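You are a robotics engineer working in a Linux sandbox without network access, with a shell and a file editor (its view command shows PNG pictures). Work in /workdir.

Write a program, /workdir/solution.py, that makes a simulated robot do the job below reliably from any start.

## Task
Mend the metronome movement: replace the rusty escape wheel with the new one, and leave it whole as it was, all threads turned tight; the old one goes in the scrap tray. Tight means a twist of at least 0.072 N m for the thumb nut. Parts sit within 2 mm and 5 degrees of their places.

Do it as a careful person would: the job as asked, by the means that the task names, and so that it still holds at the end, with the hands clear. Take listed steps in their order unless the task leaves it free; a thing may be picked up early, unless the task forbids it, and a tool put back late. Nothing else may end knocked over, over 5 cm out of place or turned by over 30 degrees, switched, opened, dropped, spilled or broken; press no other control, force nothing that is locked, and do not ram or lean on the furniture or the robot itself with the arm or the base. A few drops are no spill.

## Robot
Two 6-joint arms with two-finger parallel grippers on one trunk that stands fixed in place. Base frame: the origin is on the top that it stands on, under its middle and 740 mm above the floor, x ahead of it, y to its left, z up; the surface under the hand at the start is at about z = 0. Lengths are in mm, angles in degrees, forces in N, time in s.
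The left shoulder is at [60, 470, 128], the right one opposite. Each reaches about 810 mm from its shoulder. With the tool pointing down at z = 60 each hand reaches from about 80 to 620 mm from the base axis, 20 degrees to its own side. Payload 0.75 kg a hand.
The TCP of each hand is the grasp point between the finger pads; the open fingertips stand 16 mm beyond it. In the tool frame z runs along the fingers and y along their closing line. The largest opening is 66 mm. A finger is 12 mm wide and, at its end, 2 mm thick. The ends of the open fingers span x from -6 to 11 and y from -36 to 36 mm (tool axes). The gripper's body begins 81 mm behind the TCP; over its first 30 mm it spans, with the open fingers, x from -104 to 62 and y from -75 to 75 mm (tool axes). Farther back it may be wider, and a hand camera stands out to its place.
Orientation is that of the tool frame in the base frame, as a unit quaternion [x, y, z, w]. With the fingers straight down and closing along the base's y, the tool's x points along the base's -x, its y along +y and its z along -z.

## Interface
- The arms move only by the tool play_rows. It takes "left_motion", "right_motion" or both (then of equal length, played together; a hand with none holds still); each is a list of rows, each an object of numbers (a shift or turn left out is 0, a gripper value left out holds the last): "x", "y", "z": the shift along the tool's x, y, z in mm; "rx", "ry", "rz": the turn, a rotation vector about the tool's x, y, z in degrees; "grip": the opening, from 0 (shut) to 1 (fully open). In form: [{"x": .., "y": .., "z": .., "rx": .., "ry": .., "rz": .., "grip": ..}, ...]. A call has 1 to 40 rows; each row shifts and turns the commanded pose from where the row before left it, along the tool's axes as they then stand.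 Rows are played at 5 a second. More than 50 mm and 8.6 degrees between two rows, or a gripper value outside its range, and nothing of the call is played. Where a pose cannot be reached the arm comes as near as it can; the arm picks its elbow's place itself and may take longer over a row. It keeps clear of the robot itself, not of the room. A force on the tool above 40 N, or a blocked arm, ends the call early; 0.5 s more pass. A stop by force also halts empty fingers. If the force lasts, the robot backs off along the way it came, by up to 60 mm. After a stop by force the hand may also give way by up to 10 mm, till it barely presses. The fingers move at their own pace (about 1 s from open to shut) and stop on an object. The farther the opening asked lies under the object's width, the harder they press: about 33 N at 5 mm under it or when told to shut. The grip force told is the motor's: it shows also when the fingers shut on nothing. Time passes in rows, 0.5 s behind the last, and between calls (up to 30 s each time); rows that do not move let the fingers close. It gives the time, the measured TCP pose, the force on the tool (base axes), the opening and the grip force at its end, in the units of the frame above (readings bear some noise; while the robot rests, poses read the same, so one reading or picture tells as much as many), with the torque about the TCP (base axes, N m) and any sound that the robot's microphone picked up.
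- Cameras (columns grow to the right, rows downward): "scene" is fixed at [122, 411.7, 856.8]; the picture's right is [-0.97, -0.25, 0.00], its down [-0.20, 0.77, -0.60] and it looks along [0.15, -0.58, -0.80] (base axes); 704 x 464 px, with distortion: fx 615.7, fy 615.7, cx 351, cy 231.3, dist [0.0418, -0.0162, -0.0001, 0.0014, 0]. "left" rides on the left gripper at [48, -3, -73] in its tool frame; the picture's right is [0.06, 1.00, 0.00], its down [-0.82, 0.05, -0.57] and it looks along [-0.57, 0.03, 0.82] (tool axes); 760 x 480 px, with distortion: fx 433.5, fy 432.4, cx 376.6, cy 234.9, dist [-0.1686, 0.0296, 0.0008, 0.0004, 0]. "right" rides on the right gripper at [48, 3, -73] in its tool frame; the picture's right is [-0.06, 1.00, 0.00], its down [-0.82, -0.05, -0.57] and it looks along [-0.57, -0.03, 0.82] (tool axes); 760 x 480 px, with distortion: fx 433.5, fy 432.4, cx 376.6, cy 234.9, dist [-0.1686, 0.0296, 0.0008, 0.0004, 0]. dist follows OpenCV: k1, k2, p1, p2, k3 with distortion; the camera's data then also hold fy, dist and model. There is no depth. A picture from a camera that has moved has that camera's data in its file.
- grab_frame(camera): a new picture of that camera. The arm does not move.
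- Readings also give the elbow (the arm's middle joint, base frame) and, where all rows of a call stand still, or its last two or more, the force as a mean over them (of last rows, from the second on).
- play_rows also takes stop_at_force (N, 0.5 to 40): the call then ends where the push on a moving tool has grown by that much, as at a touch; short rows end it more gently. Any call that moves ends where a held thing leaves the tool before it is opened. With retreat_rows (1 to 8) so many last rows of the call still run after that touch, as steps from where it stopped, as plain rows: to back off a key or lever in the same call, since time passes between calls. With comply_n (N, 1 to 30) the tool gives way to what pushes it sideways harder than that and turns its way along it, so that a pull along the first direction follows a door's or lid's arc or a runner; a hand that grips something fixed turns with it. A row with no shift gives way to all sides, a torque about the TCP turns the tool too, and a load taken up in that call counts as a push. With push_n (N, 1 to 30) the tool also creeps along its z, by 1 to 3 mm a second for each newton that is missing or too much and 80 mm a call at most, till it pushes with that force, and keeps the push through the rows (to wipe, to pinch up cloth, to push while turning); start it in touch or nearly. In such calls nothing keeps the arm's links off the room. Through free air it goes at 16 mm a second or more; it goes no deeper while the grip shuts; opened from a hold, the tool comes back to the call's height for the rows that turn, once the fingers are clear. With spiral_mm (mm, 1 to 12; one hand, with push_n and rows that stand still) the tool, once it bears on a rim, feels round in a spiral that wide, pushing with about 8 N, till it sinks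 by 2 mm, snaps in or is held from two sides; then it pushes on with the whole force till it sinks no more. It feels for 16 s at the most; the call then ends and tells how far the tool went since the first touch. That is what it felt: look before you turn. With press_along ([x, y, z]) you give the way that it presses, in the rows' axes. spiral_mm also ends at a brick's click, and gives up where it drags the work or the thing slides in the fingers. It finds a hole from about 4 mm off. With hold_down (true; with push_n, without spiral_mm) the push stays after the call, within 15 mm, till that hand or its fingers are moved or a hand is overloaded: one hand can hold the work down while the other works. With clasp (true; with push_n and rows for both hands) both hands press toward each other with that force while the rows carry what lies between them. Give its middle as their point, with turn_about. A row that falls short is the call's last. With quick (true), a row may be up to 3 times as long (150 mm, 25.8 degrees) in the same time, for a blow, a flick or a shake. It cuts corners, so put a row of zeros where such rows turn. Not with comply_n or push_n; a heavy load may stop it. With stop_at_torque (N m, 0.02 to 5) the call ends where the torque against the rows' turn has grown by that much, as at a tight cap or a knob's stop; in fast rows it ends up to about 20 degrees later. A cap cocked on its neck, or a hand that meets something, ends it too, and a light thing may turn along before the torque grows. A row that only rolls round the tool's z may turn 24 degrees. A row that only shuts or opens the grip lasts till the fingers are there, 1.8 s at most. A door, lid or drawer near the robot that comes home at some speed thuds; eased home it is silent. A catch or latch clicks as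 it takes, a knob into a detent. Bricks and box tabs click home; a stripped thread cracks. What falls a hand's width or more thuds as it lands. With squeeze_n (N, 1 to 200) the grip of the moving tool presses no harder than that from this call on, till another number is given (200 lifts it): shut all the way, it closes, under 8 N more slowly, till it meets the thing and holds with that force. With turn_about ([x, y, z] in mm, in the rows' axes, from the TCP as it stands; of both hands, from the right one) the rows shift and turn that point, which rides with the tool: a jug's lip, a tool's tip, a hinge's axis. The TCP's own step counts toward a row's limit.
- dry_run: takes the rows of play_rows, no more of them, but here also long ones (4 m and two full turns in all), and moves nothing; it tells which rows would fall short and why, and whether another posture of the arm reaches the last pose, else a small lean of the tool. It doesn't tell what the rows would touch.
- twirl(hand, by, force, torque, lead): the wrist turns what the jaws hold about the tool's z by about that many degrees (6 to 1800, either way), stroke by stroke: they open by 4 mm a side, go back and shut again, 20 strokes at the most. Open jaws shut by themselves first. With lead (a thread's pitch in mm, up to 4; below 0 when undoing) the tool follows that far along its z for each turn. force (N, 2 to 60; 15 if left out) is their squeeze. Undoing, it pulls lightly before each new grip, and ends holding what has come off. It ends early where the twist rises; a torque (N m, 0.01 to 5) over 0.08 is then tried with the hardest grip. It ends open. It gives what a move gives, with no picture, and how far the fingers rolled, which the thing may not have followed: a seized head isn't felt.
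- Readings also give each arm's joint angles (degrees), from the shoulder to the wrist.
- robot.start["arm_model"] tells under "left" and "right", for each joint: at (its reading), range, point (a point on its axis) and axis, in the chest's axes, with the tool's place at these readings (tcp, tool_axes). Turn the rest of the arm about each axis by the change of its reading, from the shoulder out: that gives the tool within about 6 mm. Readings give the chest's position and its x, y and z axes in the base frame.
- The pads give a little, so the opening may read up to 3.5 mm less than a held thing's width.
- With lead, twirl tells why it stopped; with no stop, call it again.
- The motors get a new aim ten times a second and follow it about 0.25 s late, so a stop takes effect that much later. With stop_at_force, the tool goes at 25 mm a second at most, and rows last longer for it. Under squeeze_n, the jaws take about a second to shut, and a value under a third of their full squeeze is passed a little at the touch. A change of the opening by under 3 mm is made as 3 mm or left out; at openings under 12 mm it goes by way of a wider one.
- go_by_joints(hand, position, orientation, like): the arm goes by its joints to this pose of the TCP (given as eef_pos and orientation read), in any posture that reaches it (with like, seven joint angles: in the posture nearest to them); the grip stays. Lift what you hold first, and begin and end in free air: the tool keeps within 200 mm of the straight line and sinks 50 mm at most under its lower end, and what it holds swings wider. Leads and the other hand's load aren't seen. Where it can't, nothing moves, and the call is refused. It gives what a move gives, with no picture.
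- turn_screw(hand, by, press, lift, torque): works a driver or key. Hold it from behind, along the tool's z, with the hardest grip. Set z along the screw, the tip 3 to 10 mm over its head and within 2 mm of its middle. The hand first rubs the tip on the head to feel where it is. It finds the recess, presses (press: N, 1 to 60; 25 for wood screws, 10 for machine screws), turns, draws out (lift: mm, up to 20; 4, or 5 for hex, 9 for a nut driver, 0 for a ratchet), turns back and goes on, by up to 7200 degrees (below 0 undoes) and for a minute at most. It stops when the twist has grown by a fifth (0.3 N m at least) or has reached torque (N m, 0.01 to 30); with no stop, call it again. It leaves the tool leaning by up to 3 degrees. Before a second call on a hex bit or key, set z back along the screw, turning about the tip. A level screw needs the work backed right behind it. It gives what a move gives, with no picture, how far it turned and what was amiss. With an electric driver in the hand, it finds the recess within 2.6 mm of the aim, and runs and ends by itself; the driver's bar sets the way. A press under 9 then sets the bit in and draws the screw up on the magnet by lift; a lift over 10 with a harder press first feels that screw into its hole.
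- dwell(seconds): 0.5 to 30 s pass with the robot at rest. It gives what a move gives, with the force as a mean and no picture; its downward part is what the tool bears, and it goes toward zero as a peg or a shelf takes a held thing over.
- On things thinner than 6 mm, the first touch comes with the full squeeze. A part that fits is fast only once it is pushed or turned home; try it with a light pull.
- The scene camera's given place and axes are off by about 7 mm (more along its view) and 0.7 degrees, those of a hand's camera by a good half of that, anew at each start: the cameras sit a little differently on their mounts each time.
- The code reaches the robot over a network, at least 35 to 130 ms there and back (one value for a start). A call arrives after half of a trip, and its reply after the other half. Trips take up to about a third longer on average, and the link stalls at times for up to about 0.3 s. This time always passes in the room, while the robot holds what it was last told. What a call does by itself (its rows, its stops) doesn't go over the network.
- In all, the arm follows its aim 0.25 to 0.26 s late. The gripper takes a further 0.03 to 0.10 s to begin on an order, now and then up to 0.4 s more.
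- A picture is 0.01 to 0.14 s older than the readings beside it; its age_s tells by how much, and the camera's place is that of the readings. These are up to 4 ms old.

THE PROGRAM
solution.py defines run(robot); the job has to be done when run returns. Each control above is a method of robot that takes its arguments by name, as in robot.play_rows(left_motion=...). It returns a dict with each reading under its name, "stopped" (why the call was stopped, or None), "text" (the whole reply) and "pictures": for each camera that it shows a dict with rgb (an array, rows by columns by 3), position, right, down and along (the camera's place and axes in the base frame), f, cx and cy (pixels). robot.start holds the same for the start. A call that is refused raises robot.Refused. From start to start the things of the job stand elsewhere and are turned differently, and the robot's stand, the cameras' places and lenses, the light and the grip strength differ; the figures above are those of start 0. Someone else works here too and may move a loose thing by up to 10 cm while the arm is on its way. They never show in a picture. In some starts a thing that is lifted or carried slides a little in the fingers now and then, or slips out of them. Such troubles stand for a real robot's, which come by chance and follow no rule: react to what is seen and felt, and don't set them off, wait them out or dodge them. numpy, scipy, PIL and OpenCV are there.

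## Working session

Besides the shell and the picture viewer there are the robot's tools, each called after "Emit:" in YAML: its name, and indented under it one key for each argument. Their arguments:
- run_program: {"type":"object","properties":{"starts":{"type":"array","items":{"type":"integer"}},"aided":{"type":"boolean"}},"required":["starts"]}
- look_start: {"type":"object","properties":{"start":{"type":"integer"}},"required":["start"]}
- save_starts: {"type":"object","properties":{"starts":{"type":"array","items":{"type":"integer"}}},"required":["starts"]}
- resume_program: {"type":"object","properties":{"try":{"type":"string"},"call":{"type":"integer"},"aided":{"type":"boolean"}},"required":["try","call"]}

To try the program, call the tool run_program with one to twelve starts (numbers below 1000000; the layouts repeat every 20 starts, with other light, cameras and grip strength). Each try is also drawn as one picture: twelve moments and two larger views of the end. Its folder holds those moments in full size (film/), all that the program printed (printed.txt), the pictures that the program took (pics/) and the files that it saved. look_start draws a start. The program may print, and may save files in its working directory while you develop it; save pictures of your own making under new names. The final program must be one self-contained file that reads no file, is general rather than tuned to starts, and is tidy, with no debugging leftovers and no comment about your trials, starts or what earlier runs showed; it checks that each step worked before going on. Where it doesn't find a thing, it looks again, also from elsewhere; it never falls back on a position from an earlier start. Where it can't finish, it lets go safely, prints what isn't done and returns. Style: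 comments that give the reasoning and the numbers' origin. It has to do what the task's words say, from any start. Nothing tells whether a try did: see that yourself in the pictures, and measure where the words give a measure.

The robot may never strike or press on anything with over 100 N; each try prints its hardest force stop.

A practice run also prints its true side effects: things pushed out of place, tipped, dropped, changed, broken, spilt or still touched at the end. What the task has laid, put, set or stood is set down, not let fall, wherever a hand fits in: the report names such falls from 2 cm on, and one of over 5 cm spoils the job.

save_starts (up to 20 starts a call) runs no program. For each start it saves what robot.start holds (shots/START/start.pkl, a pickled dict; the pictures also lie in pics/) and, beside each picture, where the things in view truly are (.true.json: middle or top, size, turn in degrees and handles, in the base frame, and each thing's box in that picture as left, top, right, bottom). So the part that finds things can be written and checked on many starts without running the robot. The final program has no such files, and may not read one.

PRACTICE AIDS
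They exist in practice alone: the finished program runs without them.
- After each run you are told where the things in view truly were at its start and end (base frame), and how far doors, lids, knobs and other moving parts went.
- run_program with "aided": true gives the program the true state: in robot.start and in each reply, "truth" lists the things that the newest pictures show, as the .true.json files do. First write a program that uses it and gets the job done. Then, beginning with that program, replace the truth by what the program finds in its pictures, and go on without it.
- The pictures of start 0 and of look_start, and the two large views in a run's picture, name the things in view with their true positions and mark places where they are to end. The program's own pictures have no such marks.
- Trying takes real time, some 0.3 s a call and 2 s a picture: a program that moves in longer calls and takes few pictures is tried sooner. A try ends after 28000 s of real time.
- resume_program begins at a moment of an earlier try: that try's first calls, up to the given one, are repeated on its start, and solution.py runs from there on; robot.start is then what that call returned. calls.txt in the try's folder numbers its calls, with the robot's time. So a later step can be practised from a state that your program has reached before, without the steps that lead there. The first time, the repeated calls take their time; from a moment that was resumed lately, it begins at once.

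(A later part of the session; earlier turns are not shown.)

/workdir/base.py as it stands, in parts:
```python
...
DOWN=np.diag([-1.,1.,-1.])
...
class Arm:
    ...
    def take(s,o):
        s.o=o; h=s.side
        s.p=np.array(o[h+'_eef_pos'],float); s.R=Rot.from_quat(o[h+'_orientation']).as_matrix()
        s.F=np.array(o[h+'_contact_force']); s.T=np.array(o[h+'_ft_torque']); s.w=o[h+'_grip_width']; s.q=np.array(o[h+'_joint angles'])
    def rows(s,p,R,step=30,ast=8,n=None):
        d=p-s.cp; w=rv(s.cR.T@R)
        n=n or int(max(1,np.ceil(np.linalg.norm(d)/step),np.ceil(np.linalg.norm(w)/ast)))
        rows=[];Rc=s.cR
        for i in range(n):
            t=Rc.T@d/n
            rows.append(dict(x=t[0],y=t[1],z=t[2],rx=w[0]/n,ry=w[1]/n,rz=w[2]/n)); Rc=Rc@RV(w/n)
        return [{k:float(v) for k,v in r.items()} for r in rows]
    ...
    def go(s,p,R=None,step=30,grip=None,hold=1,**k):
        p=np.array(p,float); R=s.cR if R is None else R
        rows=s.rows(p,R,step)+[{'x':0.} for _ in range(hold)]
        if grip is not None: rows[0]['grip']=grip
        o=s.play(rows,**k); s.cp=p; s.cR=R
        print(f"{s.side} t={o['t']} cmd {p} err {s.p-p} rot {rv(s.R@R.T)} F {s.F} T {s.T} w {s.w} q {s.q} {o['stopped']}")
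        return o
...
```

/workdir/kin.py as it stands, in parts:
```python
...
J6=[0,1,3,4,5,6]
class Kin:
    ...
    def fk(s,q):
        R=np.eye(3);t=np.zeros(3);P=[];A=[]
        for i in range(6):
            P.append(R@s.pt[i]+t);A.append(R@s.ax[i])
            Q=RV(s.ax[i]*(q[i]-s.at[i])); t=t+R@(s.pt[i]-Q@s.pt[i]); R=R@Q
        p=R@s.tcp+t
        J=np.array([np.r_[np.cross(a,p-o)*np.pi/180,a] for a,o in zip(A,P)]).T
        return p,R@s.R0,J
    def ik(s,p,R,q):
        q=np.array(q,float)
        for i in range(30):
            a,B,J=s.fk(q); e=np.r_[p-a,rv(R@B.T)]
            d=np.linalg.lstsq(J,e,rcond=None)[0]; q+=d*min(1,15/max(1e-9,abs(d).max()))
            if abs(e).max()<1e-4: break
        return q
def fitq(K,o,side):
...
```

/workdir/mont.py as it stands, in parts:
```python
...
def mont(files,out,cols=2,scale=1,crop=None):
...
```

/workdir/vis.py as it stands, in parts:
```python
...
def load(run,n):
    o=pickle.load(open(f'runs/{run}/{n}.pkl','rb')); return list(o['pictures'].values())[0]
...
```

View /workdir/start0/pics/000_scene.png

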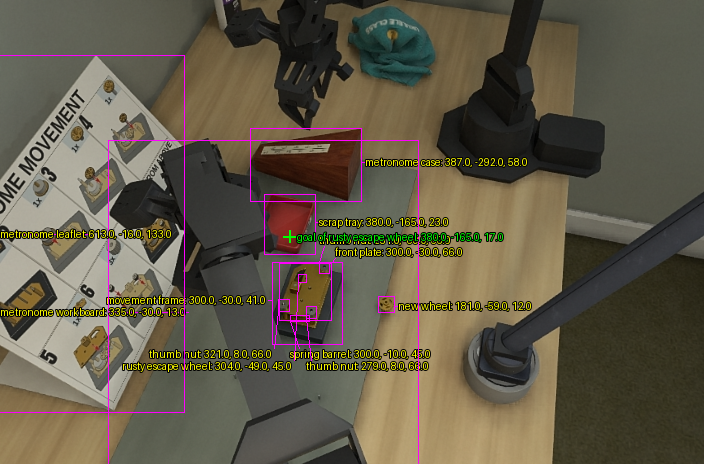

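```bash
cd /workdir && cat solution.py && cat show.py && python show.py | head -80; ls pics runs runs/003_start0 runs/004_start3
```

```text
import numpy as np, cv2, pickle, time
from scipy.spatial.transform import Rotation as Rot
np.set_printoptions(precision=2,suppress=True,linewidth=200)
DOWN=np.diag([-1.,1.,-1.])
def Rz(a): return Rot.from_euler('z',a,degrees=True).as_matrix()
def RV(v): return Rot.from_rotvec(v,degrees=True).as_matrix()
def rv(R): return Rot.from_matrix(R).as_rotvec(degrees=True)
class Arm:
    def __init__(s,robot,side):
        s.r=robot; s.side=side; s.take(robot.start); s.cp=s.p.copy(); s.cR=s.R.copy()
    def take(s,o):
        s.o=o; h=s.side
        s.p=np.array(o[h+'_eef_pos'],float); s.R=Rot.from_quat(o[h+'_orientation']).as_matrix()
        s.F=np.array(o[h+'_contact_force']); s.T=np.array(o[h+'_ft_torque']); s.w=o[h+'_grip_width']; s.q=np.array(o[h+'_joint angles'])
    def rows(s,p,R,step=30,ast=8,n=None):
        d=p-s.cp; w=rv(s.cR.T@R)
        n=n or int(max(1,np.ceil(np.linalg.norm(d)/step),np.ceil(np.linalg.norm(w)/ast)))
        rows=[];Rc=s.cR
        for i in range(n):
            t=Rc.T@d/n
            rows.append(dict(x=t[0],y=t[1],z=t[2],rx=w[0]/n,ry=w[1]/n,rz=w[2]/n)); Rc=Rc@RV(w/n)
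        return [{k:float(v) for k,v in r.items()} for r in rows]
    def play(s,rows,**k):
        o=s.r.play_rows(**{s.side+'_motion':rows},**k); s.take(o); return o
    def go(s,p,R=None,step=30,grip=None,hold=1,**k):
        p=np.array(p,float); R=s.cR if R is None else R
        rows=s.rows(p,R,step)+[{'x':0.} for _ in range(hold)]
        if grip is not None: rows[0]['grip']=grip
        o=s.play(rows,**k); s.cp=p; s.cR=R
        print(f"{s.side} t={o['t']} cmd {p} err {s.p-p} rot {rv(s.R@R.T)} F {s.F} T {s.T} w {s.w} q {s.q} {o['stopped']}")
        return o
    def snap(s,name):
        o=s.r.grab_frame(camera=s.side); o['arm']=s.o
        pickle.dump(o,open(name+'.pkl','wb')); return o
import numpy as np,pickle
from scipy.spatial.transform import Rotation as Rot
def RV(v): return Rot.from_rotvec(v,degrees=True).as_matrix()
def rv(R): return Rot.from_matrix(R).as_rotvec(degrees=True)
J6=[0,1,3,4,5,6]
class Kin:
    def __init__(s,m):
        s.at=np.array(m['at'])[J6]; s.pt=np.array(m['point'])[J6]+[0,0,128]; s.ax=np.array(m['axis'])[J6]
        s.ax/=np.linalg.norm(s.ax,axis=1)[:,None]
        s.tcp=np.array(m['tcp'])+[0,0,128]; s.R0=Rot.from_matrix(np.array(m['tool_axes']).T).as_matrix()
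    def fk(s,q):
        R=np.eye(3);t=np.zeros(3);P=[];A=[]
        for i in range(6):
            P.append(R@s.pt[i]+t);A.append(R@s.ax[i])
            Q=RV(s.ax[i]*(q[i]-s.at[i])); t=t+R@(s.pt[i]-Q@s.pt[i]); R=R@Q
        p=R@s.tcp+t
        J=np.array([np.r_[np.cross(a,p-o)*np.pi/180,a] for a,o in zip(A,P)]).T
        return p,R@s.R0,J
    def ik(s,p,R,q):
        q=np.array(q,float)
        for i in range(30):
            a,B,J=s.fk(q); e=np.r_[p-a,rv(R@B.T)]
            d=np.linalg.lstsq(J,e,rcond=None)[0]; q+=d*min(1,15/max(1e-9,abs(d).max()))
            if abs(e).max()<1e-4: break
        return q
def fitq(K,o,side):
    q=np.array(o[side+'_joint angles'])[J6]; q0=q.copy()
    p=np.array(o[side+'_eef_pos']); R=Rot.from_quat(o[side+'_orientation']).as_matrix(); el=np.array(o[side+'_elbow'])
    for i in range(2):
        a,B,J=K.fk(q)
        Q0=RV(K.ax[0]*(q[0]-K.at[0])); Q1=RV(K.ax[1]*(q[1]-K.at[1]))
        e=K.pt[0]+Q0@(K.pt[1]+Q1@(K.pt[2]-K.pt[1])-K.pt[0])
        Je=np.zeros((3,6)); Je[:,0]=np.cross(K.ax[0],e-K.pt[0]); Je[:,1]=np.cross(Q0@K.ax[1],e-K.pt[1]); Je*=np.pi/180
        A=np.vstack([J[:3]/.07,J[3:]/.05,Je/.07,np.eye(6)/.03]); b=np.r_[(p-a)/.07,rv(R@B.T)/.05,(el-e)/.07,(q0-q)/.03]
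        q=q+np.linalg.lstsq(A,b,rcond=None)[0]
    return q
def run(robot):
    A={h:Arm(robot,h) for h in ['left','right']}
    y0=[t for t in robot.start['truth'] if t['name']=='movement frame'][0]['centre'][1]
    log=[]
    for h,sg in [('left',1),('right',-1)]:
        L=A[h]; O=A['right' if sg>0 else 'left']; K=Kin(robot.start['arm_model'][h])
        O.go([300,-330*sg,250],DOWN)
        def snap(tag):
            o=robot.grab_frame(camera=h); log.append(dict(tag=tag,side=h,arm={k:v for k,v in L.o.items() if k!='pictures'},pic=o['pictures'][h],y0=y0,model=robot.start['arm_model'][h]))
        def go(p,R,grip=None):
            q=K.ik(np.array(p,float),R,L.q[J6]); a,B,_=K.fk(q)
            if np.linalg.norm(a-p)>.1 or q[2]<8 or abs(q[5])>170: print('skip',p,q); return False
            L.go(p,R,grip=grip); return True
        go([300,y0+sg*130,140],DOWN)
        for g in [1,.65,.33,.15]:
            L.go(L.cp,grip=g,hold=5); snap('finger')
        L.go(L.cp,grip=1,hold=3)
        for yaw in [0,45,90,135,-45,-90,-135,0]:
            if go([300,y0+sg*5,125],Rz(yaw*sg)@DOWN): snap('spin')
        rng=np.random.default_rng(1)
        for k in range(14):
            R=Rz(sg*rng.uniform(-100,10))@RV([rng.uniform(-8,8),-rng.uniform(-8,28),0])@DOWN
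            d=R@np.array([-np.sin(np.radians(24)),0,np.cos(np.radians(24))])
            p=np.array([300,y0,60])+np.r_[rng.uniform(-25,25,2),0]-d*rng.uniform(135,230)-R@[48,-3,-73.]
            p[2]=max(p[2],112)
            if go(p,R): snap('free')
        go([300,y0+sg*130,200],DOWN)
    pickle.dump(log,open('log.pkl','wb'))
import pickle,json,glob
for s in range(20):
    th={}
    for c in ['scene','left','right']:
        for t in json.load(open(f'shots/{s}/pics/000_{c}.true.json'))['things']:
            p=t.get('centre',t.get('top'))
            th[(t['name'],tuple(p))]=t
    st=pickle.load(open(f'shots/{s}/start.pkl','rb'))
    print('==',s,st['left_eef_pos'],st['right_eef_pos'],st['pictures']['scene']['position'])
    for (n,p),t in sorted(th.items()):
        print('   ',n,p,t['size'],t['yaw'],t.get('foot_top_z'))
== 0 [346.6, 64.6, 226.4] [339.7, -241.9, 228.9] [122.  411.7 856.8]
    front plate (300.0, -30.0, 66.0) [91.0, 54.0, 16.0] -90.0 [58.0, 75.0]
    metronome case (387.0, -292.0, 58.0) [195.0, 90.0, 90.0] 0.0 [13.0, 103.0]
    metronome leaflet (613.0, -16.0, 133.0) [420.0, 193.0, 265.0] -89.0 [0.0, 265.0]
    metronome workboard (335.0, -30.0, 13.0) [640.0, 300.0, 25.0] -90.0 [0.0, 25.0]
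    movement frame (300.0, -30.0, 41.0) [120.0, 84.0, 56.0] -90.0 [13.0, 69.0]
    new wheel (181.0, -59.0, 12.0) [23.0, 22.0, 24.0] -10.0 [0.0, 24.0]
    rusty escape wheel (304.0, -49.0, 45.0) [23.0, 22.0, 24.0] -90.0 [33.0, 57.0]
    scrap tray (380.0, -165.0, 17.0) [94.0, 74.0] -90.0 None
    scrap tray (380.0, -165.0, 23.0) [100.0, 80.0, 20.0] -90.0 [13.0, 33.0]
    spring barrel (300.0, -10.0, 45.0) [38.0, 36.0, 24.0] -90.0 [33.0, 57.0]
    thumb nut (279.0, 8.0, 66.0) [15.0, 15.0, 11.0] -90.0 [60.0, 71.0]
    thumb nut (281.0, -69.0, 66.0) [15.0, 15.0, 11.0] -90.0 [60.0, 71.0]
    thumb nut (321.0, 8.0, 66.0) [15.0, 15.0, 11.0] -90.0 [60.0, 71.0]
== 1 [361.1, 209.0, 228.1] [336.6, -106.0, 227.3] [ 49.2 808.9 325.6]
    front plate (300.0, 70.0, 66.0) [91.0, 54.0, 16.0] -90.0 [58.0, 75.0]
    metronome case (388.0, -192.0, 58.0) [195.0, 90.0, 90.0] 0.0 [13.0, 103.0]
    metronome leaflet (612.0, 12.0, 133.0) [420.0, 193.0, 265.0] -93.0 [0.0, 265.0]
    metronome workboard (335.0, 70.0, 13.0) [640.0, 300.0, 25.0] -90.0 [0.0, 25.0]
    movement frame (300.0, 70.0, 41.0) [120.0, 84.0, 56.0] -90.0 [13.0, 69.0]
    new wheel (180.0, -83.0, 12.0) [23.0, 22.0, 24.0] 123.0 [0.0, 24.0]
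    rusty escape wheel (304.0, 51.0, 45.0) [23.0, 22.0, 24.0] -90.0 [33.0, 57.0]
    scrap tray (380.0, -65.0, 17.0) [94.0, 74.0] -90.0 None
    scrap tray (380.0, -65.0, 23.0) [100.0, 80.0, 20.0] -90.0 [13.0, 33.0]
    spring barrel (300.0, 90.0, 45.0) [38.0, 36.0, 24.0] -90.0 [33.0, 57.0]
    thumb nut (279.0, 108.0, 66.0) [15.0, 15.0, 11.0] -90.0 [60.0, 71.0]
    thumb nut (281.0, 31.0, 66.0) [15.0, 15.0, 11.0] -90.0 [60.0, 71.0]
    thumb nut (321.0, 108.0, 66.0) [15.0, 15.0, 11.0] -90.0 [60.0, 71.0]
== 2 [348.6, 230.8, 253.4] [266.3, -110.4, 286.2] [ 25.6 498.2 819.5]
    front plate (300.0, 70.0, 66.0) [91.0, 54.0, 16.0] -90.0 [58.0, 75.0]
    metronome case (388.0, -192.0, 58.0) [195.0, 90.0, 90.0] 0.0 [13.0, 103.0]
    metronome leaflet (616.0, 73.0, 133.0) [420.0, 193.0, 265.0] -89.0 [0.0, 265.0]
    metronome workboard (335.0, 70.0, 13.0) [640.0, 300.0, 25.0] -90.0 [0.0, 25.0]
    movement frame (300.0, 70.0, 41.0) [120.0, 84.0, 56.0] -90.0 [13.0, 69.0]
    new wheel (215.0, -92.0, 25.0) [23.0, 22.0, 24.0] 103.0 [13.0, 37.0]
    rusty escape wheel (304.0, 51.0, 45.0) [23.0, 22.0, 24.0] -90.0 [33.0, 57.0]
    scrap tray (385.0, -43.0, 17.0) [94.0, 74.0] -179.0 None
    scrap tray (385.0, -43.0, 23.0) [100.0, 80.0, 20.0] -179.0 [13.0, 33.0]
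    spring barrel (300.0, 90.0, 45.0) [38.0, 36.0, 24.0] -90.0 [33.0, 57.0]
    thumb nut (279.0, 108.0, 66.0) [15.0, 15.0, 11.0] -90.0 [60.0, 71.0]
    thumb nut (281.0, 31.0, 66.0) [15.0, 15.0, 11.0] -90.0 [60.0, 71.0]
    thumb nut (321.0, 108.0, 66.0) [15.0, 15.0, 11.0] -90.0 [60.0, 71.0]
== 3 [330.3, 125.3, 271.5] [301.1, -183.5, 256.3] [-237.4  547.5  389.7]
    centre wheel (294.0, 17.0, 45.0) [28.0, 27.0, 24.0] -90.0 [33.0, 57.0]
    front plate (300.0, 20.0, 66.0) [91.0, 54.0, 16.0] -90.0 [58.0, 75.0]
    metronome case (388.0, -242.0, 58.0) [195.0, 90.0, 90.0] 0.0 [13.0, 103.0]
    metronome leaflet (611.0, -73.0, 133.0) [420.0, 193.0, 265.0] -91.0 [0.0, 265.0]
    metronome workboard (335.0, 20.0, 13.0) [640.0, 300.0, 25.0] -90.0 [0.0, 25.0]
    movement frame (300.0, 20.0, 41.0) [120.0, 84.0, 56.0] -90.0 [13.0, 69.0]
    new wheel (237.0, -83.0, 25.0) [23.0, 22.0, 24.0] -103.0 [13.0, 37.0]
    rusty escape wheel (304.0, 1.0, 45.0) [23.0, 22.0, 24.0] -90.0 [33.0, 57.0]
    scrap tray (380.0, -115.0, 17.0) [94.0, 74.0] -90.0 None
    scrap tray (380.0, -115.0, 23.0) [100.0, 80.0, 20.0] -90.0 [13.0, 33.0]
    spring barrel (300.0, 40.0, 45.0) [38.0, 36.0, 24.0] -90.0 [33.0, 57.0]
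    thumb nut (279.0, 58.0, 66.0) [15.0, 15.0, 11.0] -90.0 [60.0, 71.0]
    thumb nut (281.0, -19.0, 66.0) [15.0, 15.0, 11.0] -90.0 [60.0, 71.0]
    thumb nut (321.0, 58.0, 66.0) [15.0, 15.0, 11.0] -90.0 [60.0, 71.0]
== 4 [311.8, 166.3, 228.2] [345.9, -67.3, 226.6] [150.4 694.2 582.9]
    front plate (300.0, 70.0, 66.0) [91.0, 54.0, 16.0] -90.0 [58.0, 75.0]
    metronome case (388.0, -192.0, 58.0) [195.0, 90.0, 90.0] 0.0 [13.0, 103.0]
    metronome leaflet (611.0, 29.0, 133.0) [420.0, 193.0, 265.0] -93.0 [0.0, 265.0]
    metronome workboard (335.0, 70.0, 13.0) [640.0, 300.0, 25.0] -90.0 [0.0, 25.0]
    movement frame (300.0, 70.0, 41.0) [120.0, 84.0, 56.0] -90.0 [13.0, 69.0]
    new wheel (260.0, -23.0, 25.0) [23.0, 22.0, 24.0] -144.0 [13.0, 37.0]
    rusty escape wheel (304.0, 51.0, 45.0) [23.0, 22.0, 24.0] -90.0 [33.0, 57.0]
    scrap tray (380.0, -65.0, 17.0) [94.0, 74.0] -90.0 None
    scrap tray (380.0, -65.0, 23.0) [100.0, 80.0, 20.0] -90.0 [13.0, 33.0]
    spring barrel (300.0, 90.0, 45.0) [38.0, 36.0, 24.0] -90.0 [33.0, 57.0]
    thumb nut (279.0, 108.0, 66.0) [15.0, 15.0, 11.0] -90.0 [60.0, 71.0]
    thumb nut (281.0, 31.0, 66.0) [15.0, 15.0, 11.0] -90.0 [60.0, 71.0]
    thumb nut (321.0, 108.0, 66.0) [15.0, 15.0, 11.0] -90.0 [60.0, 71.0]
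== 5 [317.1, 154.8, 227.9] [335.1, -110.0, 227.1] [-170.2 -606.3  424.3]
    centre wheel (294.0, 67.0, 45.0) [28.0, 27.0, 24.0] -90.0 [33.0, 57.0]
    front plate (300.0, 70.0, 66.0) [91.0, 54.0, 16.0] -90.0 [58.0, 75.0]
    metronome case (388.0, -192.0, 58.0) [195.0, 90.0, 90.0] 0.0 [13.0, 103.0]
    metronome leaflet (608.0, 103.0, 133.0) [420.0, 193.0, 265.0] -92.0 [0.0, 265.0]
    metronome workboard (335.0, 70.0, 13.0) [640.0, 300.0, 25.0] -90.0 [0.0, 25.0]
    movement frame (300.0, 70.0, 41.0) [120.0, 84.0, 56.0] -90.0 [13.0, 69.0]
    new wheel (187.0, -89.0, 25.0) [23.0, 22.0, 24.0] -33.0 [13.0, 37.0]
    rusty escape wheel (304.0, 51.0, 45.0) [23.0, 22.0, 24.0] -90.0 [33.0, 57.0]
pics:
a.png
b.png
m0.png
m1.png

runs:
002_start0
003_start0
004_start3
005_start3
006_start3
007_start3
008_start10
008_start17
008_start8

runs/003_start0:
a0.pkl
a1.pkl
a2.pkl
a3.pkl
a4.pkl
a5.pkl
a6.pkl
a7.pkl
a8.pkl
a9.pkl
calls.txt
film
film.png
pics
printed.txt
solution.py

runs/004_start3:
b0.pkl
b1.pkl
b2.pkl
b3.pkl
b4.pkl
b5.pkl
c0.pkl
c1.pkl
c2.pkl
c3.pkl
c4.pkl
calls.txt
film
film.png
l0.pkl
l1.pkl
l2.pkl
l3.pkl
pics
printed.txt
solution.py
w0.pkl
w1.pkl
w2.pkl
w3.pkl
w4.pklTraceback (most recent call last):
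  File "/workdir/show.py", line 11, in <module>
    print('   ',n,p,t['size'],t['yaw'],t.get('foot_top_z'))
    ~~~~~^^^^^^^^^^^^^^^^^^^^^^^^^^^^^^^^^^^^^^^^^^^^^^^^^^
BrokenPipeError: [Errno 32] Broken pipe
```

```bash
cd /workdir && cat mont.py vis.py && python -c "
from vis import *
from mont import mont
import pickle,cv2
ims=[]
for n in ['b0','b2','c1','w0','w2','w4']:
    o=pickle.load(open(f'runs/004_start3/{n}.pkl','rb'))
    p=list(o['pictures'].values())[0]; ims.append(p['rgb'][:,:,::-1].copy())
mont(ims,'pics/a.png',2,1)
"
```

```text
import sys,cv2,numpy as np
def mont(files,out,cols=2,scale=1,crop=None):
    ims=[]
    for f in files:
        i=cv2.imread(f) if isinstance(f,str) else f
        if crop: i=i[crop[1]:crop[3],crop[0]:crop[2]]
        i=cv2.resize(i,None,fx=scale,fy=scale,interpolation=cv2.INTER_CUBIC if scale>1 else cv2.INTER_AREA)
        if isinstance(f,str): cv2.putText(i,f.split('/')[-1],(5,18),0,.6,(0,255,255),1)
        ims.append(i)
    h=max(i.shape[0] for i in ims);w=max(i.shape[1] for i in ims)
    ims=[cv2.copyMakeBorder(i,0,h-i.shape[0],0,w-i.shape[1],0) for i in ims]
    while len(ims)%cols: ims.append(ims[0]*0)
    cv2.imwrite(out,np.vstack([np.hstack(ims[r:r+cols]) for r in range(0,len(ims),cols)]))
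if __name__=='__main__':
    a=sys.argv; crop=[int(x) for x in a[4].split(',')] if a[4]!='-' else None
    mont(a[5:],a[1],int(a[2]),float(a[3]),crop)
import numpy as np,cv2,pickle
from kin import *
def load(run,n):
    o=pickle.load(open(f'runs/{run}/{n}.pkl','rb')); return list(o['pictures'].values())[0]
def zoom(img,box,s,grid=True):
    x0,y0,x1,y1=box; z=cv2.resize(img[y0:y1,x0:x1],None,fx=s,fy=s,interpolation=cv2.INTER_CUBIC)
    if grid:
        for x in range((x0//20+1)*20,x1,20): cv2.putText(z,str(x),(int((x-x0+.5)*s)-12,20),0,.4,(0,255,255),1); cv2.line(z,(int((x-x0+.5)*s),0),(int((x-x0+.5)*s),8),(0,255,255))
        for y in range((y0//20+1)*20,y1,20): cv2.putText(z,str(y),(10,int((y-y0+.5)*s)+4),0,.4,(0,255,255),1); cv2.line(z,(0,int((y-y0+.5)*s)),(8,int((y-y0+.5)*s)),(0,255,255))
    return z
```

View /workdir/pics/a.png

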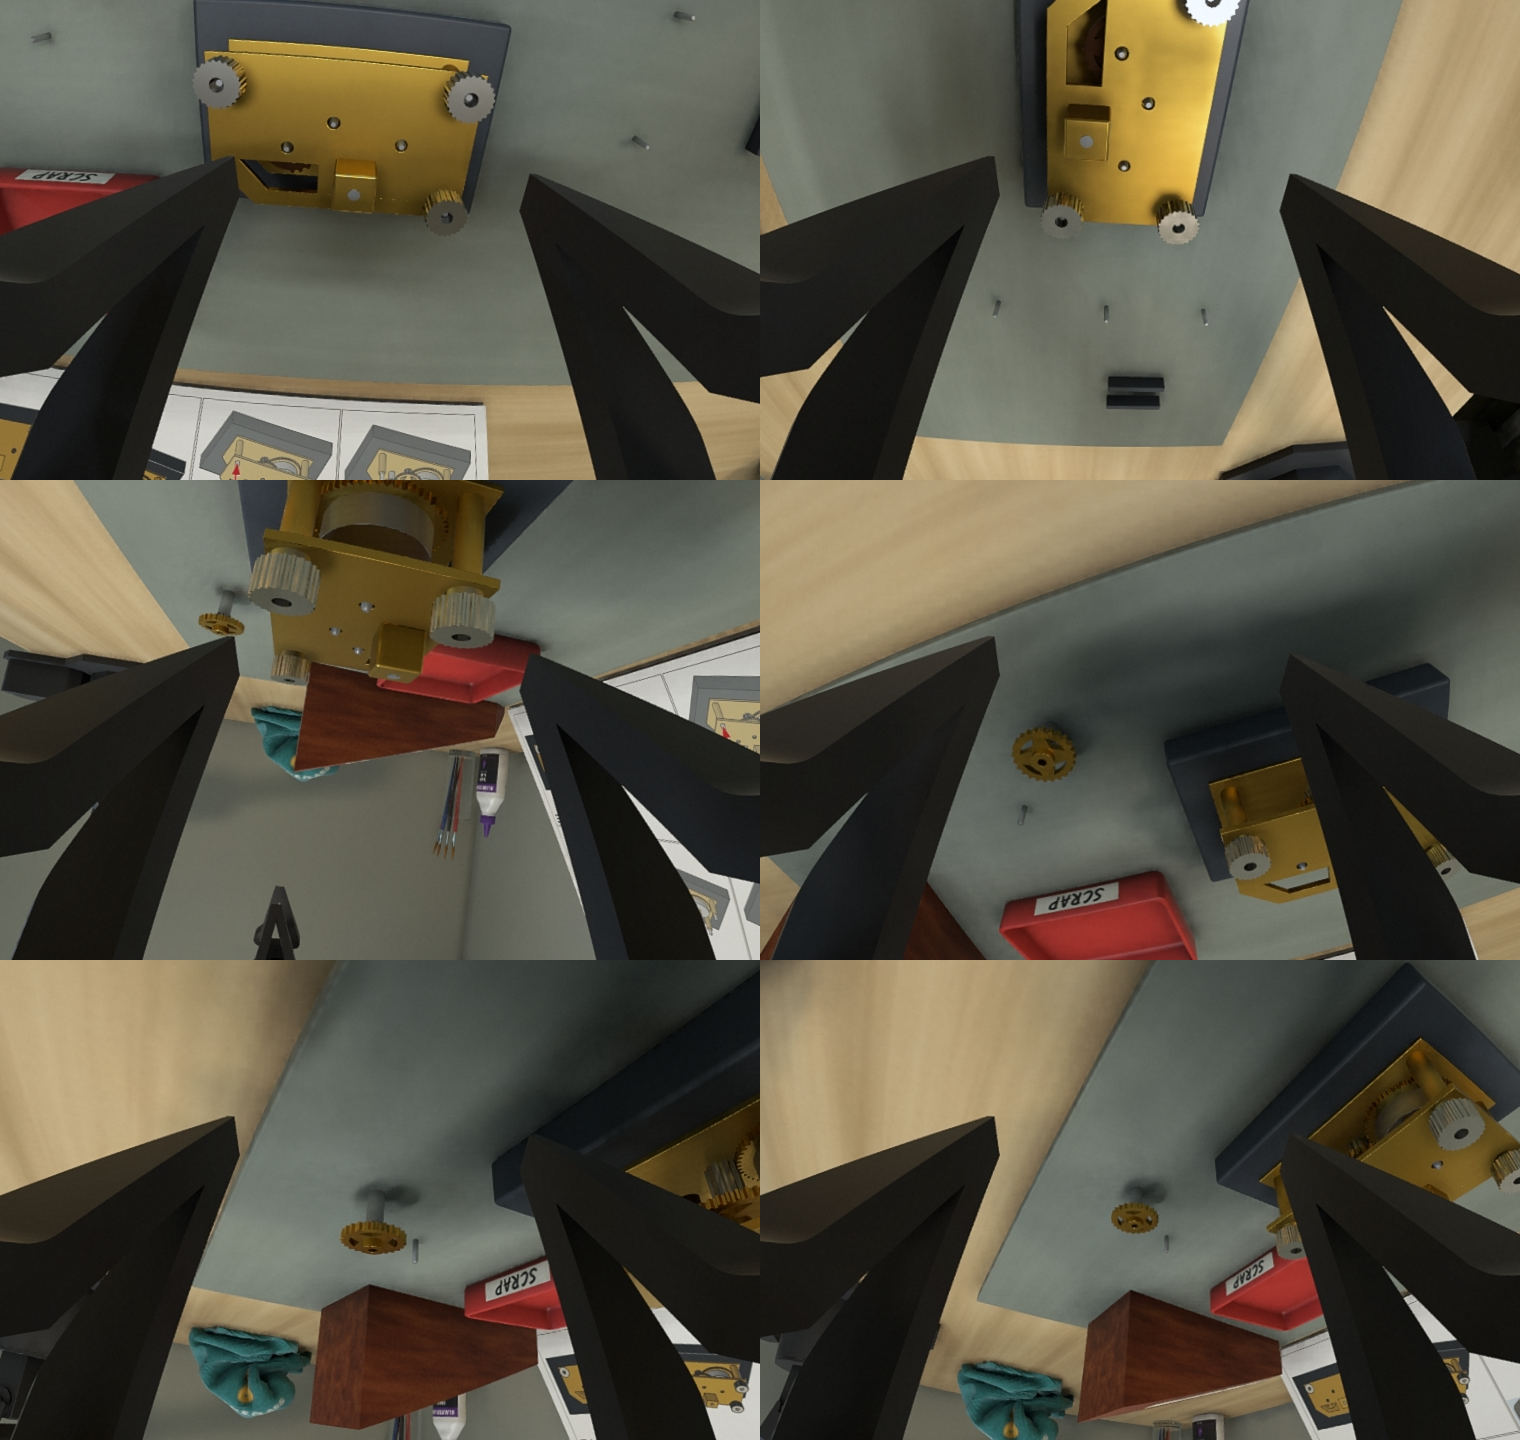

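```bash
cd /workdir && python -c "
import pickle
st=pickle.load(open('shots/3/start.pkl','rb'))
print(st.keys()); print(st['arm_model']['left']); print(st['text'][:1500])
" ; cat runs/008_start8/calls.txt | head -20; ls -la --time-style=full-iso runs/008_start8/printed.txt runs/008_start10/printed.txt runs/008_start17/printed.txt runs/008_start8/solution.py; wc -l runs/008_start8/calls.txt; ls -la --time-style=full-iso runs/008_start8/pics | sed -n '4,6p;$p';  ls -la --time-style=full-iso runs/008_start10/pics | sed -n '4,6p;$p'
```

```text
dict_keys(['stopped', 'text', 't', 'left_eef_pos', 'left_orientation', 'left_contact_force', 'left_ft_torque', 'left_grip_width', 'left_grip_force', 'left_joint angles', 'left_elbow', 'right_eef_pos', 'right_orientation', 'right_contact_force', 'right_ft_torque', 'right_grip_width', 'right_grip_force', 'right_joint angles', 'right_elbow', 'chest position', 'chest axes', 'pictures', 'arm_model'])
{'at': [51.96, 18.53, 0.0, 56.46, -0.05, 105.99, 51.67], 'range': [[-175.0, 175.0], [-104.0, 70.0], [0.0, 0.0], [2.0, 178.0], [-175.0, 175.0], [-105.0, 126.0], [-175.0, 175.0]], 'point': [[60.0, 470.0, -48.0], [60.0, 470.0, 0.0], [60.0, 470.0, 0.0], [153.6, 350.4, 265.6], [272.6, 198.3, 317.4], [332.1, 122.2, 343.3], [331.1, 123.7, 238.5]], 'axis': [[0.0, 0.0, -1.0], [0.7875, 0.6163, 0.0], [0.0, 0.0, 0.0], [0.7875, 0.6163, 0.0], [-0.5952, 0.7607, -0.259], [0.7874, 0.6164, 0.0008], [0.0098, -0.0139, 0.9999]], 'slides': [False, False, False, False, False, False, False], 'tcp': [330.2, 125.0, 143.6], 'tool_axes': [[-1.0, 0.0039, 0.0091], [0.004, 0.9999, 0.0138], [-0.009, 0.0139, -0.9999]]}
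t: 0.0
left_eef_pos: [330.3, 125.3, 271.5]
left_orientation: [0.002, 1.0, 0.007, -0.004]
left_contact_force: [-0.3, -0.1, -0.4]
left_ft_torque: [-0.01, 0.01, -0.03]
left_grip_width: 65.9
left_grip_force: 0.1
left_joint angles: [52.0, 18.5, 0.0, 56.5, 0.0, 106.0, 51.7]
left_elbow: [153.0, 351.1, 394.1]
right_eef_pos: [301.1, -183.5, 256.3]
right_orientation: [-0.002, 1.0, -0.006, -0.004]
right_contact_force: [0.0, 0.1, 0.2]
right_ft_torque: [0.03, 0.02, 0.01]
right_grip_width: 65.9
right_grip_force: 0.1
right_joint angles: [49.9, 3.8, 0.0, 80.0, -0.1, 97.1, 49.7]
right_elbow: [111.0, -408.9, 423.0]
chest position: [-0.1, -0.0, 128.0]
chest axes: [[1.0, 0.0004, 0.0], [-0.0004, 1.0, 0.0], [0.0, 0.0, 1.0]]
1 1.8 s play_rows
2 3.6 s play_rows
3 5.3 s play_rows
4 5.4 s grab_frame
5 7.4 s play_rows
6 7.5 s grab_frame
7 9.7 s play_rows
8 9.7 s grab_frame
9 11.7 s play_rows
10 11.8 s grab_frame
11 13.8 s play_rows
12 15.6 s play_rows
13 15.7 s grab_frame
14 17.6 s play_rows
15 17.7 s grab_frame
16 19.7 s play_rows
17 19.8 s grab_frame
18 24.0 s play_rows
19 24.0 s grab_frame
20 26.0 s play_rows
-rw-r--r-- 1 agent agent 10472 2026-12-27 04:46:06.938403709 +0000 runs/008_start10/printed.txt
-rw-r--r-- 1 agent agent 10273 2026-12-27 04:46:04.318367405 +0000 runs/008_start17/printed.txt
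-rw-r--r-- 1 agent agent 10443 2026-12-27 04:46:03.567534936 +0000 runs/008_start8/printed.txt
-rw-r--r-- 1 agent agent  5141 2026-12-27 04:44:44.546896796 +0000 runs/008_start8/solution.py
108 runs/008_start8/calls.txt
-rw-r--r-- 1 agent agent    273 1970-01-01 00:00:00.000000000 +0000 000_left.json
-rw-r--r-- 1 agent agent 521660 1970-01-01 00:00:00.000000000 +0000 000_left.png
-rw-r--r-- 1 agent agent    273 1970-01-01 00:00:00.000000000 +0000 000_right.json
-rw-r--r-- 1 agent agent 496282 1970-01-01 00:00:00.000000000 +0000 126_right.png
-rw-r--r-- 1 agent agent    273 1970-01-01 00:00:00.000000000 +0000 000_left.json
-rw-r--r-- 1 agent agent 493536 1970-01-01 00:00:00.000000000 +0000 000_left.png
-rw-r--r-- 1 agent agent    276 1970-01-01 00:00:00.000000000 +0000 000_right.json
-rw-r--r-- 1 agent agent 509617 1970-01-01 00:00:00.000000000 +0000 126_right.png
```

```bash
cd /workdir && cat > exp_id.py <<'EOF'
def run(robot):
    A={h:Arm(robot,h) for h in ['left','right']}
    K={h:Kin(robot.start['arm_model'][h]) for h in A}
    for h in A: K[h].pt=K[h].pt+np.array(robot.start['chest position'])-[0,0,128]; K[h].tcp=K[h].tcp+np.array(robot.start['chest position'])-[0,0,128]
    log=[]; rng=np.random.default_rng(int(abs(robot.start['left_eef_pos'][0])*10))
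    B=np.array([.14,1.,.9,.4,.55,.4])
    def send(paths):
        m={}
        for h,path in paths.items():
            L=A[h]; rows=[]
            for u in path:
                p,R,_=K[h].fk(u); rows+=L.rows(p,R,n=1); L.cp,L.cR=p,R
            m[h+'_motion']=rows
        o=robot.play_rows(**m)
        for h in A: A[h].take(o)
        e=dict(t=o['t'],u=paths,q={h:fitq(K[h],o,h) for h in A},F={h:np.r_[A[h].F,A[h].T] for h in A},text=o['stopped'])
        log.append(e); return e['q']
    for P in ({'left':[280,70,130],'right':[280,-160,130]},{'left':[230,230,60],'right':[230,-250,130]}):
        for h in A: A[h].go(P[h],DOWN)
        q0={h:K[h].ik(A[h].cp,A[h].cR,A[h].q[J6]) for h in A}
        q=send({h:[q0[h]] for h in A})
        for k in range(90):
            n=int(rng.choice([1,2,4,8,15])); back=rng.random()<.5; paths={}
            for h in A:
                a=rng.uniform(-1.7,1.7,6)*B+np.clip((q0[h]-q[h])*.5,-B*.5,B*.5)
                a[rng.random(6)<.2]=0
                c=np.array([0,-.3,0,0,0,0])
                paths[h]=[q[h]+c+a]*n+([q[h]+c+np.sign(a)*np.maximum(abs(a)-B,0)]*2 if back else [])
            q=send(paths)
            if k%15==7:
                o=robot.dwell(seconds=4); log.append(dict(t=o['t'],u=None,q={h:fitq(K[h],o,h) for h in A})); q=log[-1]['q']
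    pickle.dump(log,open('log.pkl','wb'))
EOF
cat base.py kin.py exp_id.py > solution.py
```

```text
(no output)
```

Emit:
run_program:
  starts: [1,4,7]

```text
start 1: the program ran to its end; ended at 429 s after 198 calls; force stops 0; side effects: none; picture: runs/009_start1/film.png
truly, at the start (base frame, mm): spring barrel middle [300.0, 90.0, 45.0], turned -90.0 degrees; new wheel middle [180.0, -83.0, 12.0], turned 123.0 degrees; front plate middle [300.0, 70.0, 66.0], turned -90.0 degrees; thumb nut middle [279.0, 108.0, 66.0], turned -90.0 degrees; thumb nut middle [321.0, 108.0, 66.0], turned -90.0 degrees; thumb nut middle [281.0, 31.0, 66.0], turned -90.0 degrees; rusty escape wheel middle [304.0, 51.0, 45.0], turned -90.0 degrees; scrap tray top [380.0, -65.0, 17.0], turned -90.0 degrees; metronome case middle [388.0, -192.0, 58.0], turned 0.0 degrees; scrap tray middle [380.0, -65.0, 23.0], turned -90.0 degrees; movement frame middle [300.0, 70.0, 41.0], turned -90.0 degrees; metronome workboard middle [335.0, 70.0, 13.0], turned -90.0 degrees; metronome leaflet middle [612.0, 12.0, 133.0], turned -93.0 degrees
truly, at the end (base frame, mm): new wheel middle [180.0, -83.0, 12.0], turned 123.0 degrees; front plate middle [300.0, 70.0, 66.0], turned -90.0 degrees; thumb nut middle [279.0, 108.0, 66.0], turned -90.0 degrees; thumb nut middle [321.0, 108.0, 66.0], turned -90.0 degrees; rusty escape wheel middle [304.0, 51.0, 45.0], turned -90.0 degrees; scrap tray top [380.0, -65.0, 17.0], turned -90.0 degrees; metronome case middle [388.0, -192.0, 58.0], turned 0.0 degrees; movement frame middle [300.0, 70.0, 41.0], turned -90.0 degrees; metronome workboard middle [335.0, 70.0, 13.0], turned -90.0 degrees; scrap tray middle [380.0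, -65.0, 23.0], turned -90.0 degrees; teal t-shirt middle [308.0, -581.0, 32.0], its own corners (two of the hem, then the upper outer ends) [[229.0, -585.0, 1.0], [301.0, -577.0, 1.0], [358.0, -679.0, 1.0], [253.0, -504.0, 1.0]], the middle of its top edge [392.0, -603.0, 5.0], 20% lying open; metronome leaflet middle [612.0, 12.0, 133.0], turned -93.0 degrees
left t=2.2 cmd [280.  70. 130.] err [-0.2  3.9 -1.3] rot [0.46 0.11 0.  ] F [-6.  10.  -0.9] T [ 0.14  0.18 -0.01] w 66.0 q [61.1 20.5  0.  81.1 -0.2 79.  61. ] None
right t=4.0 cmd [ 280. -160.  130.] err [-0.1 -0.1 -2.4] rot [-0.34  0.23  0.23] F [5.7 9.2 1.2] T [-0.16  0.08  0.04] w 66.0 q [ 54.6   6.9   0.  100.8   0.   72.6  54.4] None
left t=221.9 cmd [230. 230.  60.] err [ 1.9 -0.3 -1. ] rot [ 0.34 -0.11  0.  ] F [ 4.8 -6.7 -0.4] T [0.21 0.07 0.  ] w 66.0 q [ 54.6  -1.9   0.  126.6  -0.3  55.4  54.7] None
right t=223.6 cmd [ 230. -250.  130.] err [-0.4  1.8 -1.4] rot [ 0.23 -0.11 -0.11] F [4.2 7.  1.6] T [-0.23  0.13  0.02] w 66.0 q [ 52.5 -11.7   0.  122.3   0.1  69.2  52.5] None

start 4: the program ran to its end; ended at 439 s after 198 calls; force stops 0; side effects: none; picture: runs/009_start4/film.png
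truly, at the start (base frame, mm): spring barrel middle [300.0, 90.0, 45.0], turned -90.0 degrees; new wheel middle [260.0, -23.0, 25.0], turned -144.0 degrees; front plate middle [300.0, 70.0, 66.0], turned -90.0 degrees; thumb nut middle [279.0, 108.0, 66.0], turned -90.0 degrees; thumb nut middle [321.0, 108.0, 66.0], turned -90.0 degrees; thumb nut middle [281.0, 31.0, 66.0], turned -90.0 degrees; rusty escape wheel middle [304.0, 51.0, 45.0], turned -90.0 degrees; scrap tray top [380.0, -65.0, 17.0], turned -90.0 degrees; scrap tray middle [380.0, -65.0, 23.0], turned -90.0 degrees; metronome case middle [388.0, -192.0, 58.0], turned 0.0 degrees; movement frame middle [300.0, 70.0, 41.0], turned -90.0 degrees; metronome workboard middle [335.0, 70.0, 13.0], turned -90.0 degrees; metronome leaflet middle [611.0, 29.0, 133.0], turned -93.0 degrees
truly, at the end (base frame, mm): spring barrel middle [300.0, 90.0, 45.0], turned -90.0 degrees; new wheel middle [260.0, -23.0, 25.0], turned -144.0 degrees; front plate middle [300.0, 70.0, 66.0], turned -90.0 degrees; thumb nut middle [279.0, 108.0, 66.0], turned -90.0 degrees; thumb nut middle [321.0, 108.0, 66.0], turned -90.0 degrees; thumb nut middle [281.0, 31.0, 66.0], turned -90.0 degrees; rusty escape wheel middle [304.0, 51.0, 45.0], turned -90.0 degrees; scrap tray top [380.0, -65.0, 17.0], turned -90.0 degrees; movement frame middle [300.0, 70.0, 41.0], turned -90.0 degrees; metronome workboard middle [335.0, 70.0, 13.0], turned -90.0 degrees; metronome case middle [388.0, -192.0, 58.0], turned 0.0 degrees; scrap tray middle [380.0, -65.0, 23.0], turned -90.0 degrees; teal t-shirt middle [308.0, -581.0, 32.0], its own corners (two of the hem, then the upper outer ends) [[229.0, -585.0, 1.0], [301.0, -577.0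, 1.0], [358.0, -679.0, 1.0], [253.0, -504.0, 1.0]], the middle of its top edge [392.0, -603.0, 5.0], 20% lying open; metronome leaflet middle [611.0, 29.0, 133.0], turned -93.0 degrees
left t=1.8 cmd [280.  70. 130.] err [-0.9  2.9  0.2] rot [0.46 0.   0.  ] F [-5.2  8.2 -1.1] T [0.15 0.17 0.05] w 66.0 q [61.2 20.5  0.  80.8 -0.2 79.1 61.2] None
right t=3.6 cmd [ 280. -160.  130.] err [ 0.1 -1.8 -4.1] rot [-0.57  0.34 -0.34] F [6.6 8.  1.6] T [-0.2   0.1  -0.01] w 66.0 q [ 54.5   7.    0.  101.   -0.1  72.6  54.8] None
left t=213.3 cmd [230. 230.  60.] err [ 0.4 -1.5 -0.1] rot [0.34 0.11 0.11] F [ 4.4 -6.7 -1.1] T [ 0.24  0.07 -0.04] w 66.0 q [ 54.9  -1.8   0.  126.4  -0.1  55.8  54.9] None
right t=214.9 cmd [ 230. -250.  130.] err [0.4 0.2 0.5] rot [ 0.11  0.11 -0.34] F [4.4 6.8 1.4] T [-0.19  0.18 -0.01] w 66.0 q [ 52.1 -11.8   0.  122.    0.2  69.8  52.3] None

start 7: the program ran to its end; ended at 421 s after 198 calls; force stops 0; side effects: none; picture: runs/009_start7/film.png
truly, at the start (base frame, mm): spring barrel middle [300.0, 90.0, 45.0], turned -90.0 degrees; centre wheel middle [294.0, 67.0, 45.0], turned -90.0 degrees; new wheel middle [201.0, -51.0, 25.0], turned 117.0 degrees; front plate middle [300.0, 70.0, 66.0], turned -90.0 degrees; thumb nut middle [279.0, 108.0, 66.0], turned -90.0 degrees; thumb nut middle [321.0, 108.0, 66.0], turned -90.0 degrees; thumb nut middle [281.0, 31.0, 66.0], turned -90.0 degrees; rusty escape wheel middle [304.0, 51.0, 45.0], turned -90.0 degrees; scrap tray top [380.0, -65.0, 17.0], turned -90.0 degrees; scrap tray middle [380.0, -65.0, 23.0], turned -90.0 degrees; metronome case middle [387.0, -192.0, 58.0], turned 0.0 degrees; movement frame middle [300.0, 70.0, 41.0], turned -90.0 degrees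; metronome workboard middle [335.0, 70.0, 13.0], turned -90.0 degrees; metronome leaflet middle [605.0, 94.0, 133.0], turned -90.0 degrees
truly, at the end (base frame, mm): spring barrel middle [300.0, 90.0, 45.0], turned -90.0 degrees; centre wheel middle [294.0, 67.0, 45.0], turned -90.0 degrees; new wheel middle [201.0, -51.0, 25.0], turned 117.0 degrees; front plate middle [300.0, 70.0, 66.0], turned -90.0 degrees; thumb nut middle [279.0, 108.0, 66.0], turned -90.0 degrees; thumb nut middle [321.0, 108.0, 66.0], turned -90.0 degrees; thumb nut middle [281.0, 31.0, 66.0], turned -90.0 degrees; rusty escape wheel middle [304.0, 51.0, 45.0], turned -90.0 degrees; scrap tray top [380.0, -65.0, 17.0], turned -90.0 degrees; movement frame middle [300.0, 70.0, 41.0], turned -90.0 degrees; metronome case middle [387.0, -192.0, 58.0], turned 0.0 degrees; metronome workboard middle [335.0, 70.0, 13.0], turned -90.0 degrees; scrap tray middle [380.0, -65.0, 23.0], turned -90.0 degrees; metronome leaflet middle [605.0, 94.0, 133.0], turned -90.0 degrees
left t=2.2 cmd [280.  70. 130.] err [ 1.7 -1.1  4.4] rot [-0.34 -0.46 -0.23] F [ 0.4 -0.2  3.3] T [ 0.14  0.21 -0.02] w 65.9 q [61.2 20.7  0.  79.6 -0.2 79.3 61. ] None
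right t=4.2 cmd [ 280. -160.  130.] err [ 1.4  1.9 -4.5] rot [-0.34  0.23  0.34] F [6.  9.3 0. ] T [-0.28  0.13  0.01] w 65.9 q [ 54.7   7.6   0.  100.4   0.   72.5  54.4] None
left t=202.8 cmd [230. 230.  60.] err [ 2.  -2.  -3.6] rot [0.46 0.11 0.  ] F [ 4.  -7.2 -1.6] T [ 0.2   0.08 -0.05] w 65.9 q [ 54.7  -1.1   0.  126.3  -0.2  55.3  54.8] None
right t=204.4 cmd [ 230. -250.  130.] err [0.1 3.9 1.3] rot [ 0.46 -0.23  0.11] F [4.6 6.2 0.1] T [ 0.26 -0.18  0.  ] w 65.9 q [ 52.7 -11.7   0.  121.7   0.1  69.5  52.5] None
```

```bash
cd /workdir && ls -la --time-style=full-iso runs/009_start1/printed.txt runs/009_start1/solution.py && cat > id1.py <<'EOF'
import pickle,numpy as np
from scipy.optimize import least_squares
np.set_printoptions(precision=3,suppress=True,linewidth=200)
def sim(q,segs,c,b,tau,tf=.12):
    for u,T in segs:
        n=max(1,int(T/.1)); 
        for i in range(n):
            dt=T/n; e=u-c-q
            q=q+np.clip(e,-b,b)*dt/tau+(e-np.clip(e,-b,b))*(1-np.exp(-dt/tf))
    return q
for run in ['009_start1','009_start4','009_start7']:
  log=pickle.load(open(f'runs/{run}/log.pkl','rb'))
  for h in ['left','right']:
   for part in (0,1):
    L=log[:97] if part==0 else log[97:]
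    D=[];last=None
    for a,e in zip(L,L[1:]):
        if a['u'] is not None: last=a['u'][h][-1]
        T=e['t']-a['t']
        if e['u'] is None: D.append((a['q'][h],[(last,T)],e['q'][h])); continue
        us=e['u'][h]; segs=[(last,max(T-.5-.2*len(us),0)+.3)]+[(u,.2) for u in us]+[(us[-1],.2)]
        D.append((a['q'][h],segs,e['q'][h]))
    def res(x): 
        x=x.reshape(3,6); return np.array([sim(q,s,x[0],x[1],np.exp(x[2]))-r for q,s,r in D]).ravel()
    x0=np.r_[np.zeros(6),[.14,1.,.9,.4,.55,.4],np.log([15]*6)]
    s=least_squares(res,x0,loss='soft_l1',f_scale=.05,max_nfev=15); x=s.x.reshape(3,6)
    print(run[4:],h[0],part,'c',x[0],'b',x[1],'tau',np.exp(x[2]).round(),'rms',res(s.x).reshape(-1,6).std(0))
EOF
time python id1.py
```

```text
-rw-r--r-- 1 agent agent  697 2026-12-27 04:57:44.671396900 +0000 runs/009_start1/printed.txt
-rw-r--r-- 1 agent agent 5301 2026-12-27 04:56:20.238392206 +0000 runs/009_start1/solution.py
start1 l 0 c [-0.011 -0.44   0.031  0.265 -0.123 -0.091] b [0.215 0.836 0.571 0.098 0.104 0.207] tau [    10.     46.      5. 112189.    159.     21.] rms [0.043 0.102 0.141 0.122 0.152 0.13 ]
start1 l 1 c [ 0.127 -0.009  0.017  0.175 -0.009  0.05 ] b [0.147 0.577 0.38  0.125 0.211 0.245] tau [26. 18.  9.  9.  3. 65.] rms [0.084 0.106 0.111 0.119 0.159 0.162]
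start1 r 0 c [ 0.01   0.006 -0.176 -0.04   0.182 -0.107] b [0.132 0.609 0.508 0.25  0.191 0.084] tau [ 8. 30. 15. 21.  6. 28.] rms [0.058 0.083 0.142 0.091 0.163 0.137]
start1 r 1 c [-0.008  0.082 -0.179 -0.122  0.266 -0.116] b [0.12  0.44  0.486 0.154 0.144 0.215] tau [11.  7.  9.  5.  2. 17.] rms [0.084 0.101 0.127 0.115 0.142 0.189]
start4 l 0 c [-0.061 -0.479  0.131  0.135 -0.115 -0.109] b [0.233 0.819 0.31  0.102 0.148 0.164] tau [  12.   29.    5. 1308.    3.   17.] rms [0.037 0.104 0.189 0.111 0.178 0.118]
start4 l 1 c [-0.17   0.997 -0.032  0.155  0.107 -0.275] b [ 0.22  -1.288  0.362  0.164  0.104  0.171] tau [    8.     4.    12.     6. 10390.    17.] rms [0.074 0.338 0.115 0.112 0.123 0.175]
start4 r 0 c [ 0.013  0.107 -0.216 -0.018  0.085 -0.077] b [0.236 0.701 0.48  0.083 0.319 0.114] tau [12. 21.  5. 11. 15.  7.] rms [0.051 0.078 0.141 0.094 0.185 0.144]
start4 r 1 c [ 0.043  0.425 -0.455 -0.047  0.276 -0.127] b [0.107 0.387 0.53  0.166 0.343 0.112] tau [    7.    62.    13.     1.     2. 54316.] rms [0.122 0.205 0.141 0.123 0.139 0.242]
start7 l 0 c [ 0.037 -0.47   0.067  0.218 -0.083 -0.087] b [0.274 0.898 0.112 0.284 0.162 0.172] tau [7.000e+00 2.600e+01 3.064e+09 4.000e+00 1.579e+03 3.500e+01] rms [0.06  0.113 0.247 0.126 0.174 0.152]
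start7 l 1 c [ 0.176 -0.24   0.117  0.013  0.214 -0.072] b [0.295 0.624 0.524 0.257 0.226 0.243] tau [21. 12. 10.  7.  3. 15.] rms [0.105 0.148 0.14  0.147 0.185 0.262]
start7 r 0 c [-0.008  0.109 -0.349  0.034  0.224 -0.164] b [0.133 0.66  0.529 0.216 0.498 0.285] tau [25. 23. 10. 18.  1.  8.] rms [0.057 0.124 0.213 0.125 0.183 0.148]
start7 r 1 c [-0.085  0.303 -0.455  0.079  0.409 -0.19 ] b [0.159 0.387 0.543 0.244 0.234 0.116] tau [       8.       22.       10.       14.        2. 36835742.] rms [0.1   0.149 0.156 0.154 0.165 0.205]
real	0m49.092s
user	1m1.023s
sys	0m0.094s
```

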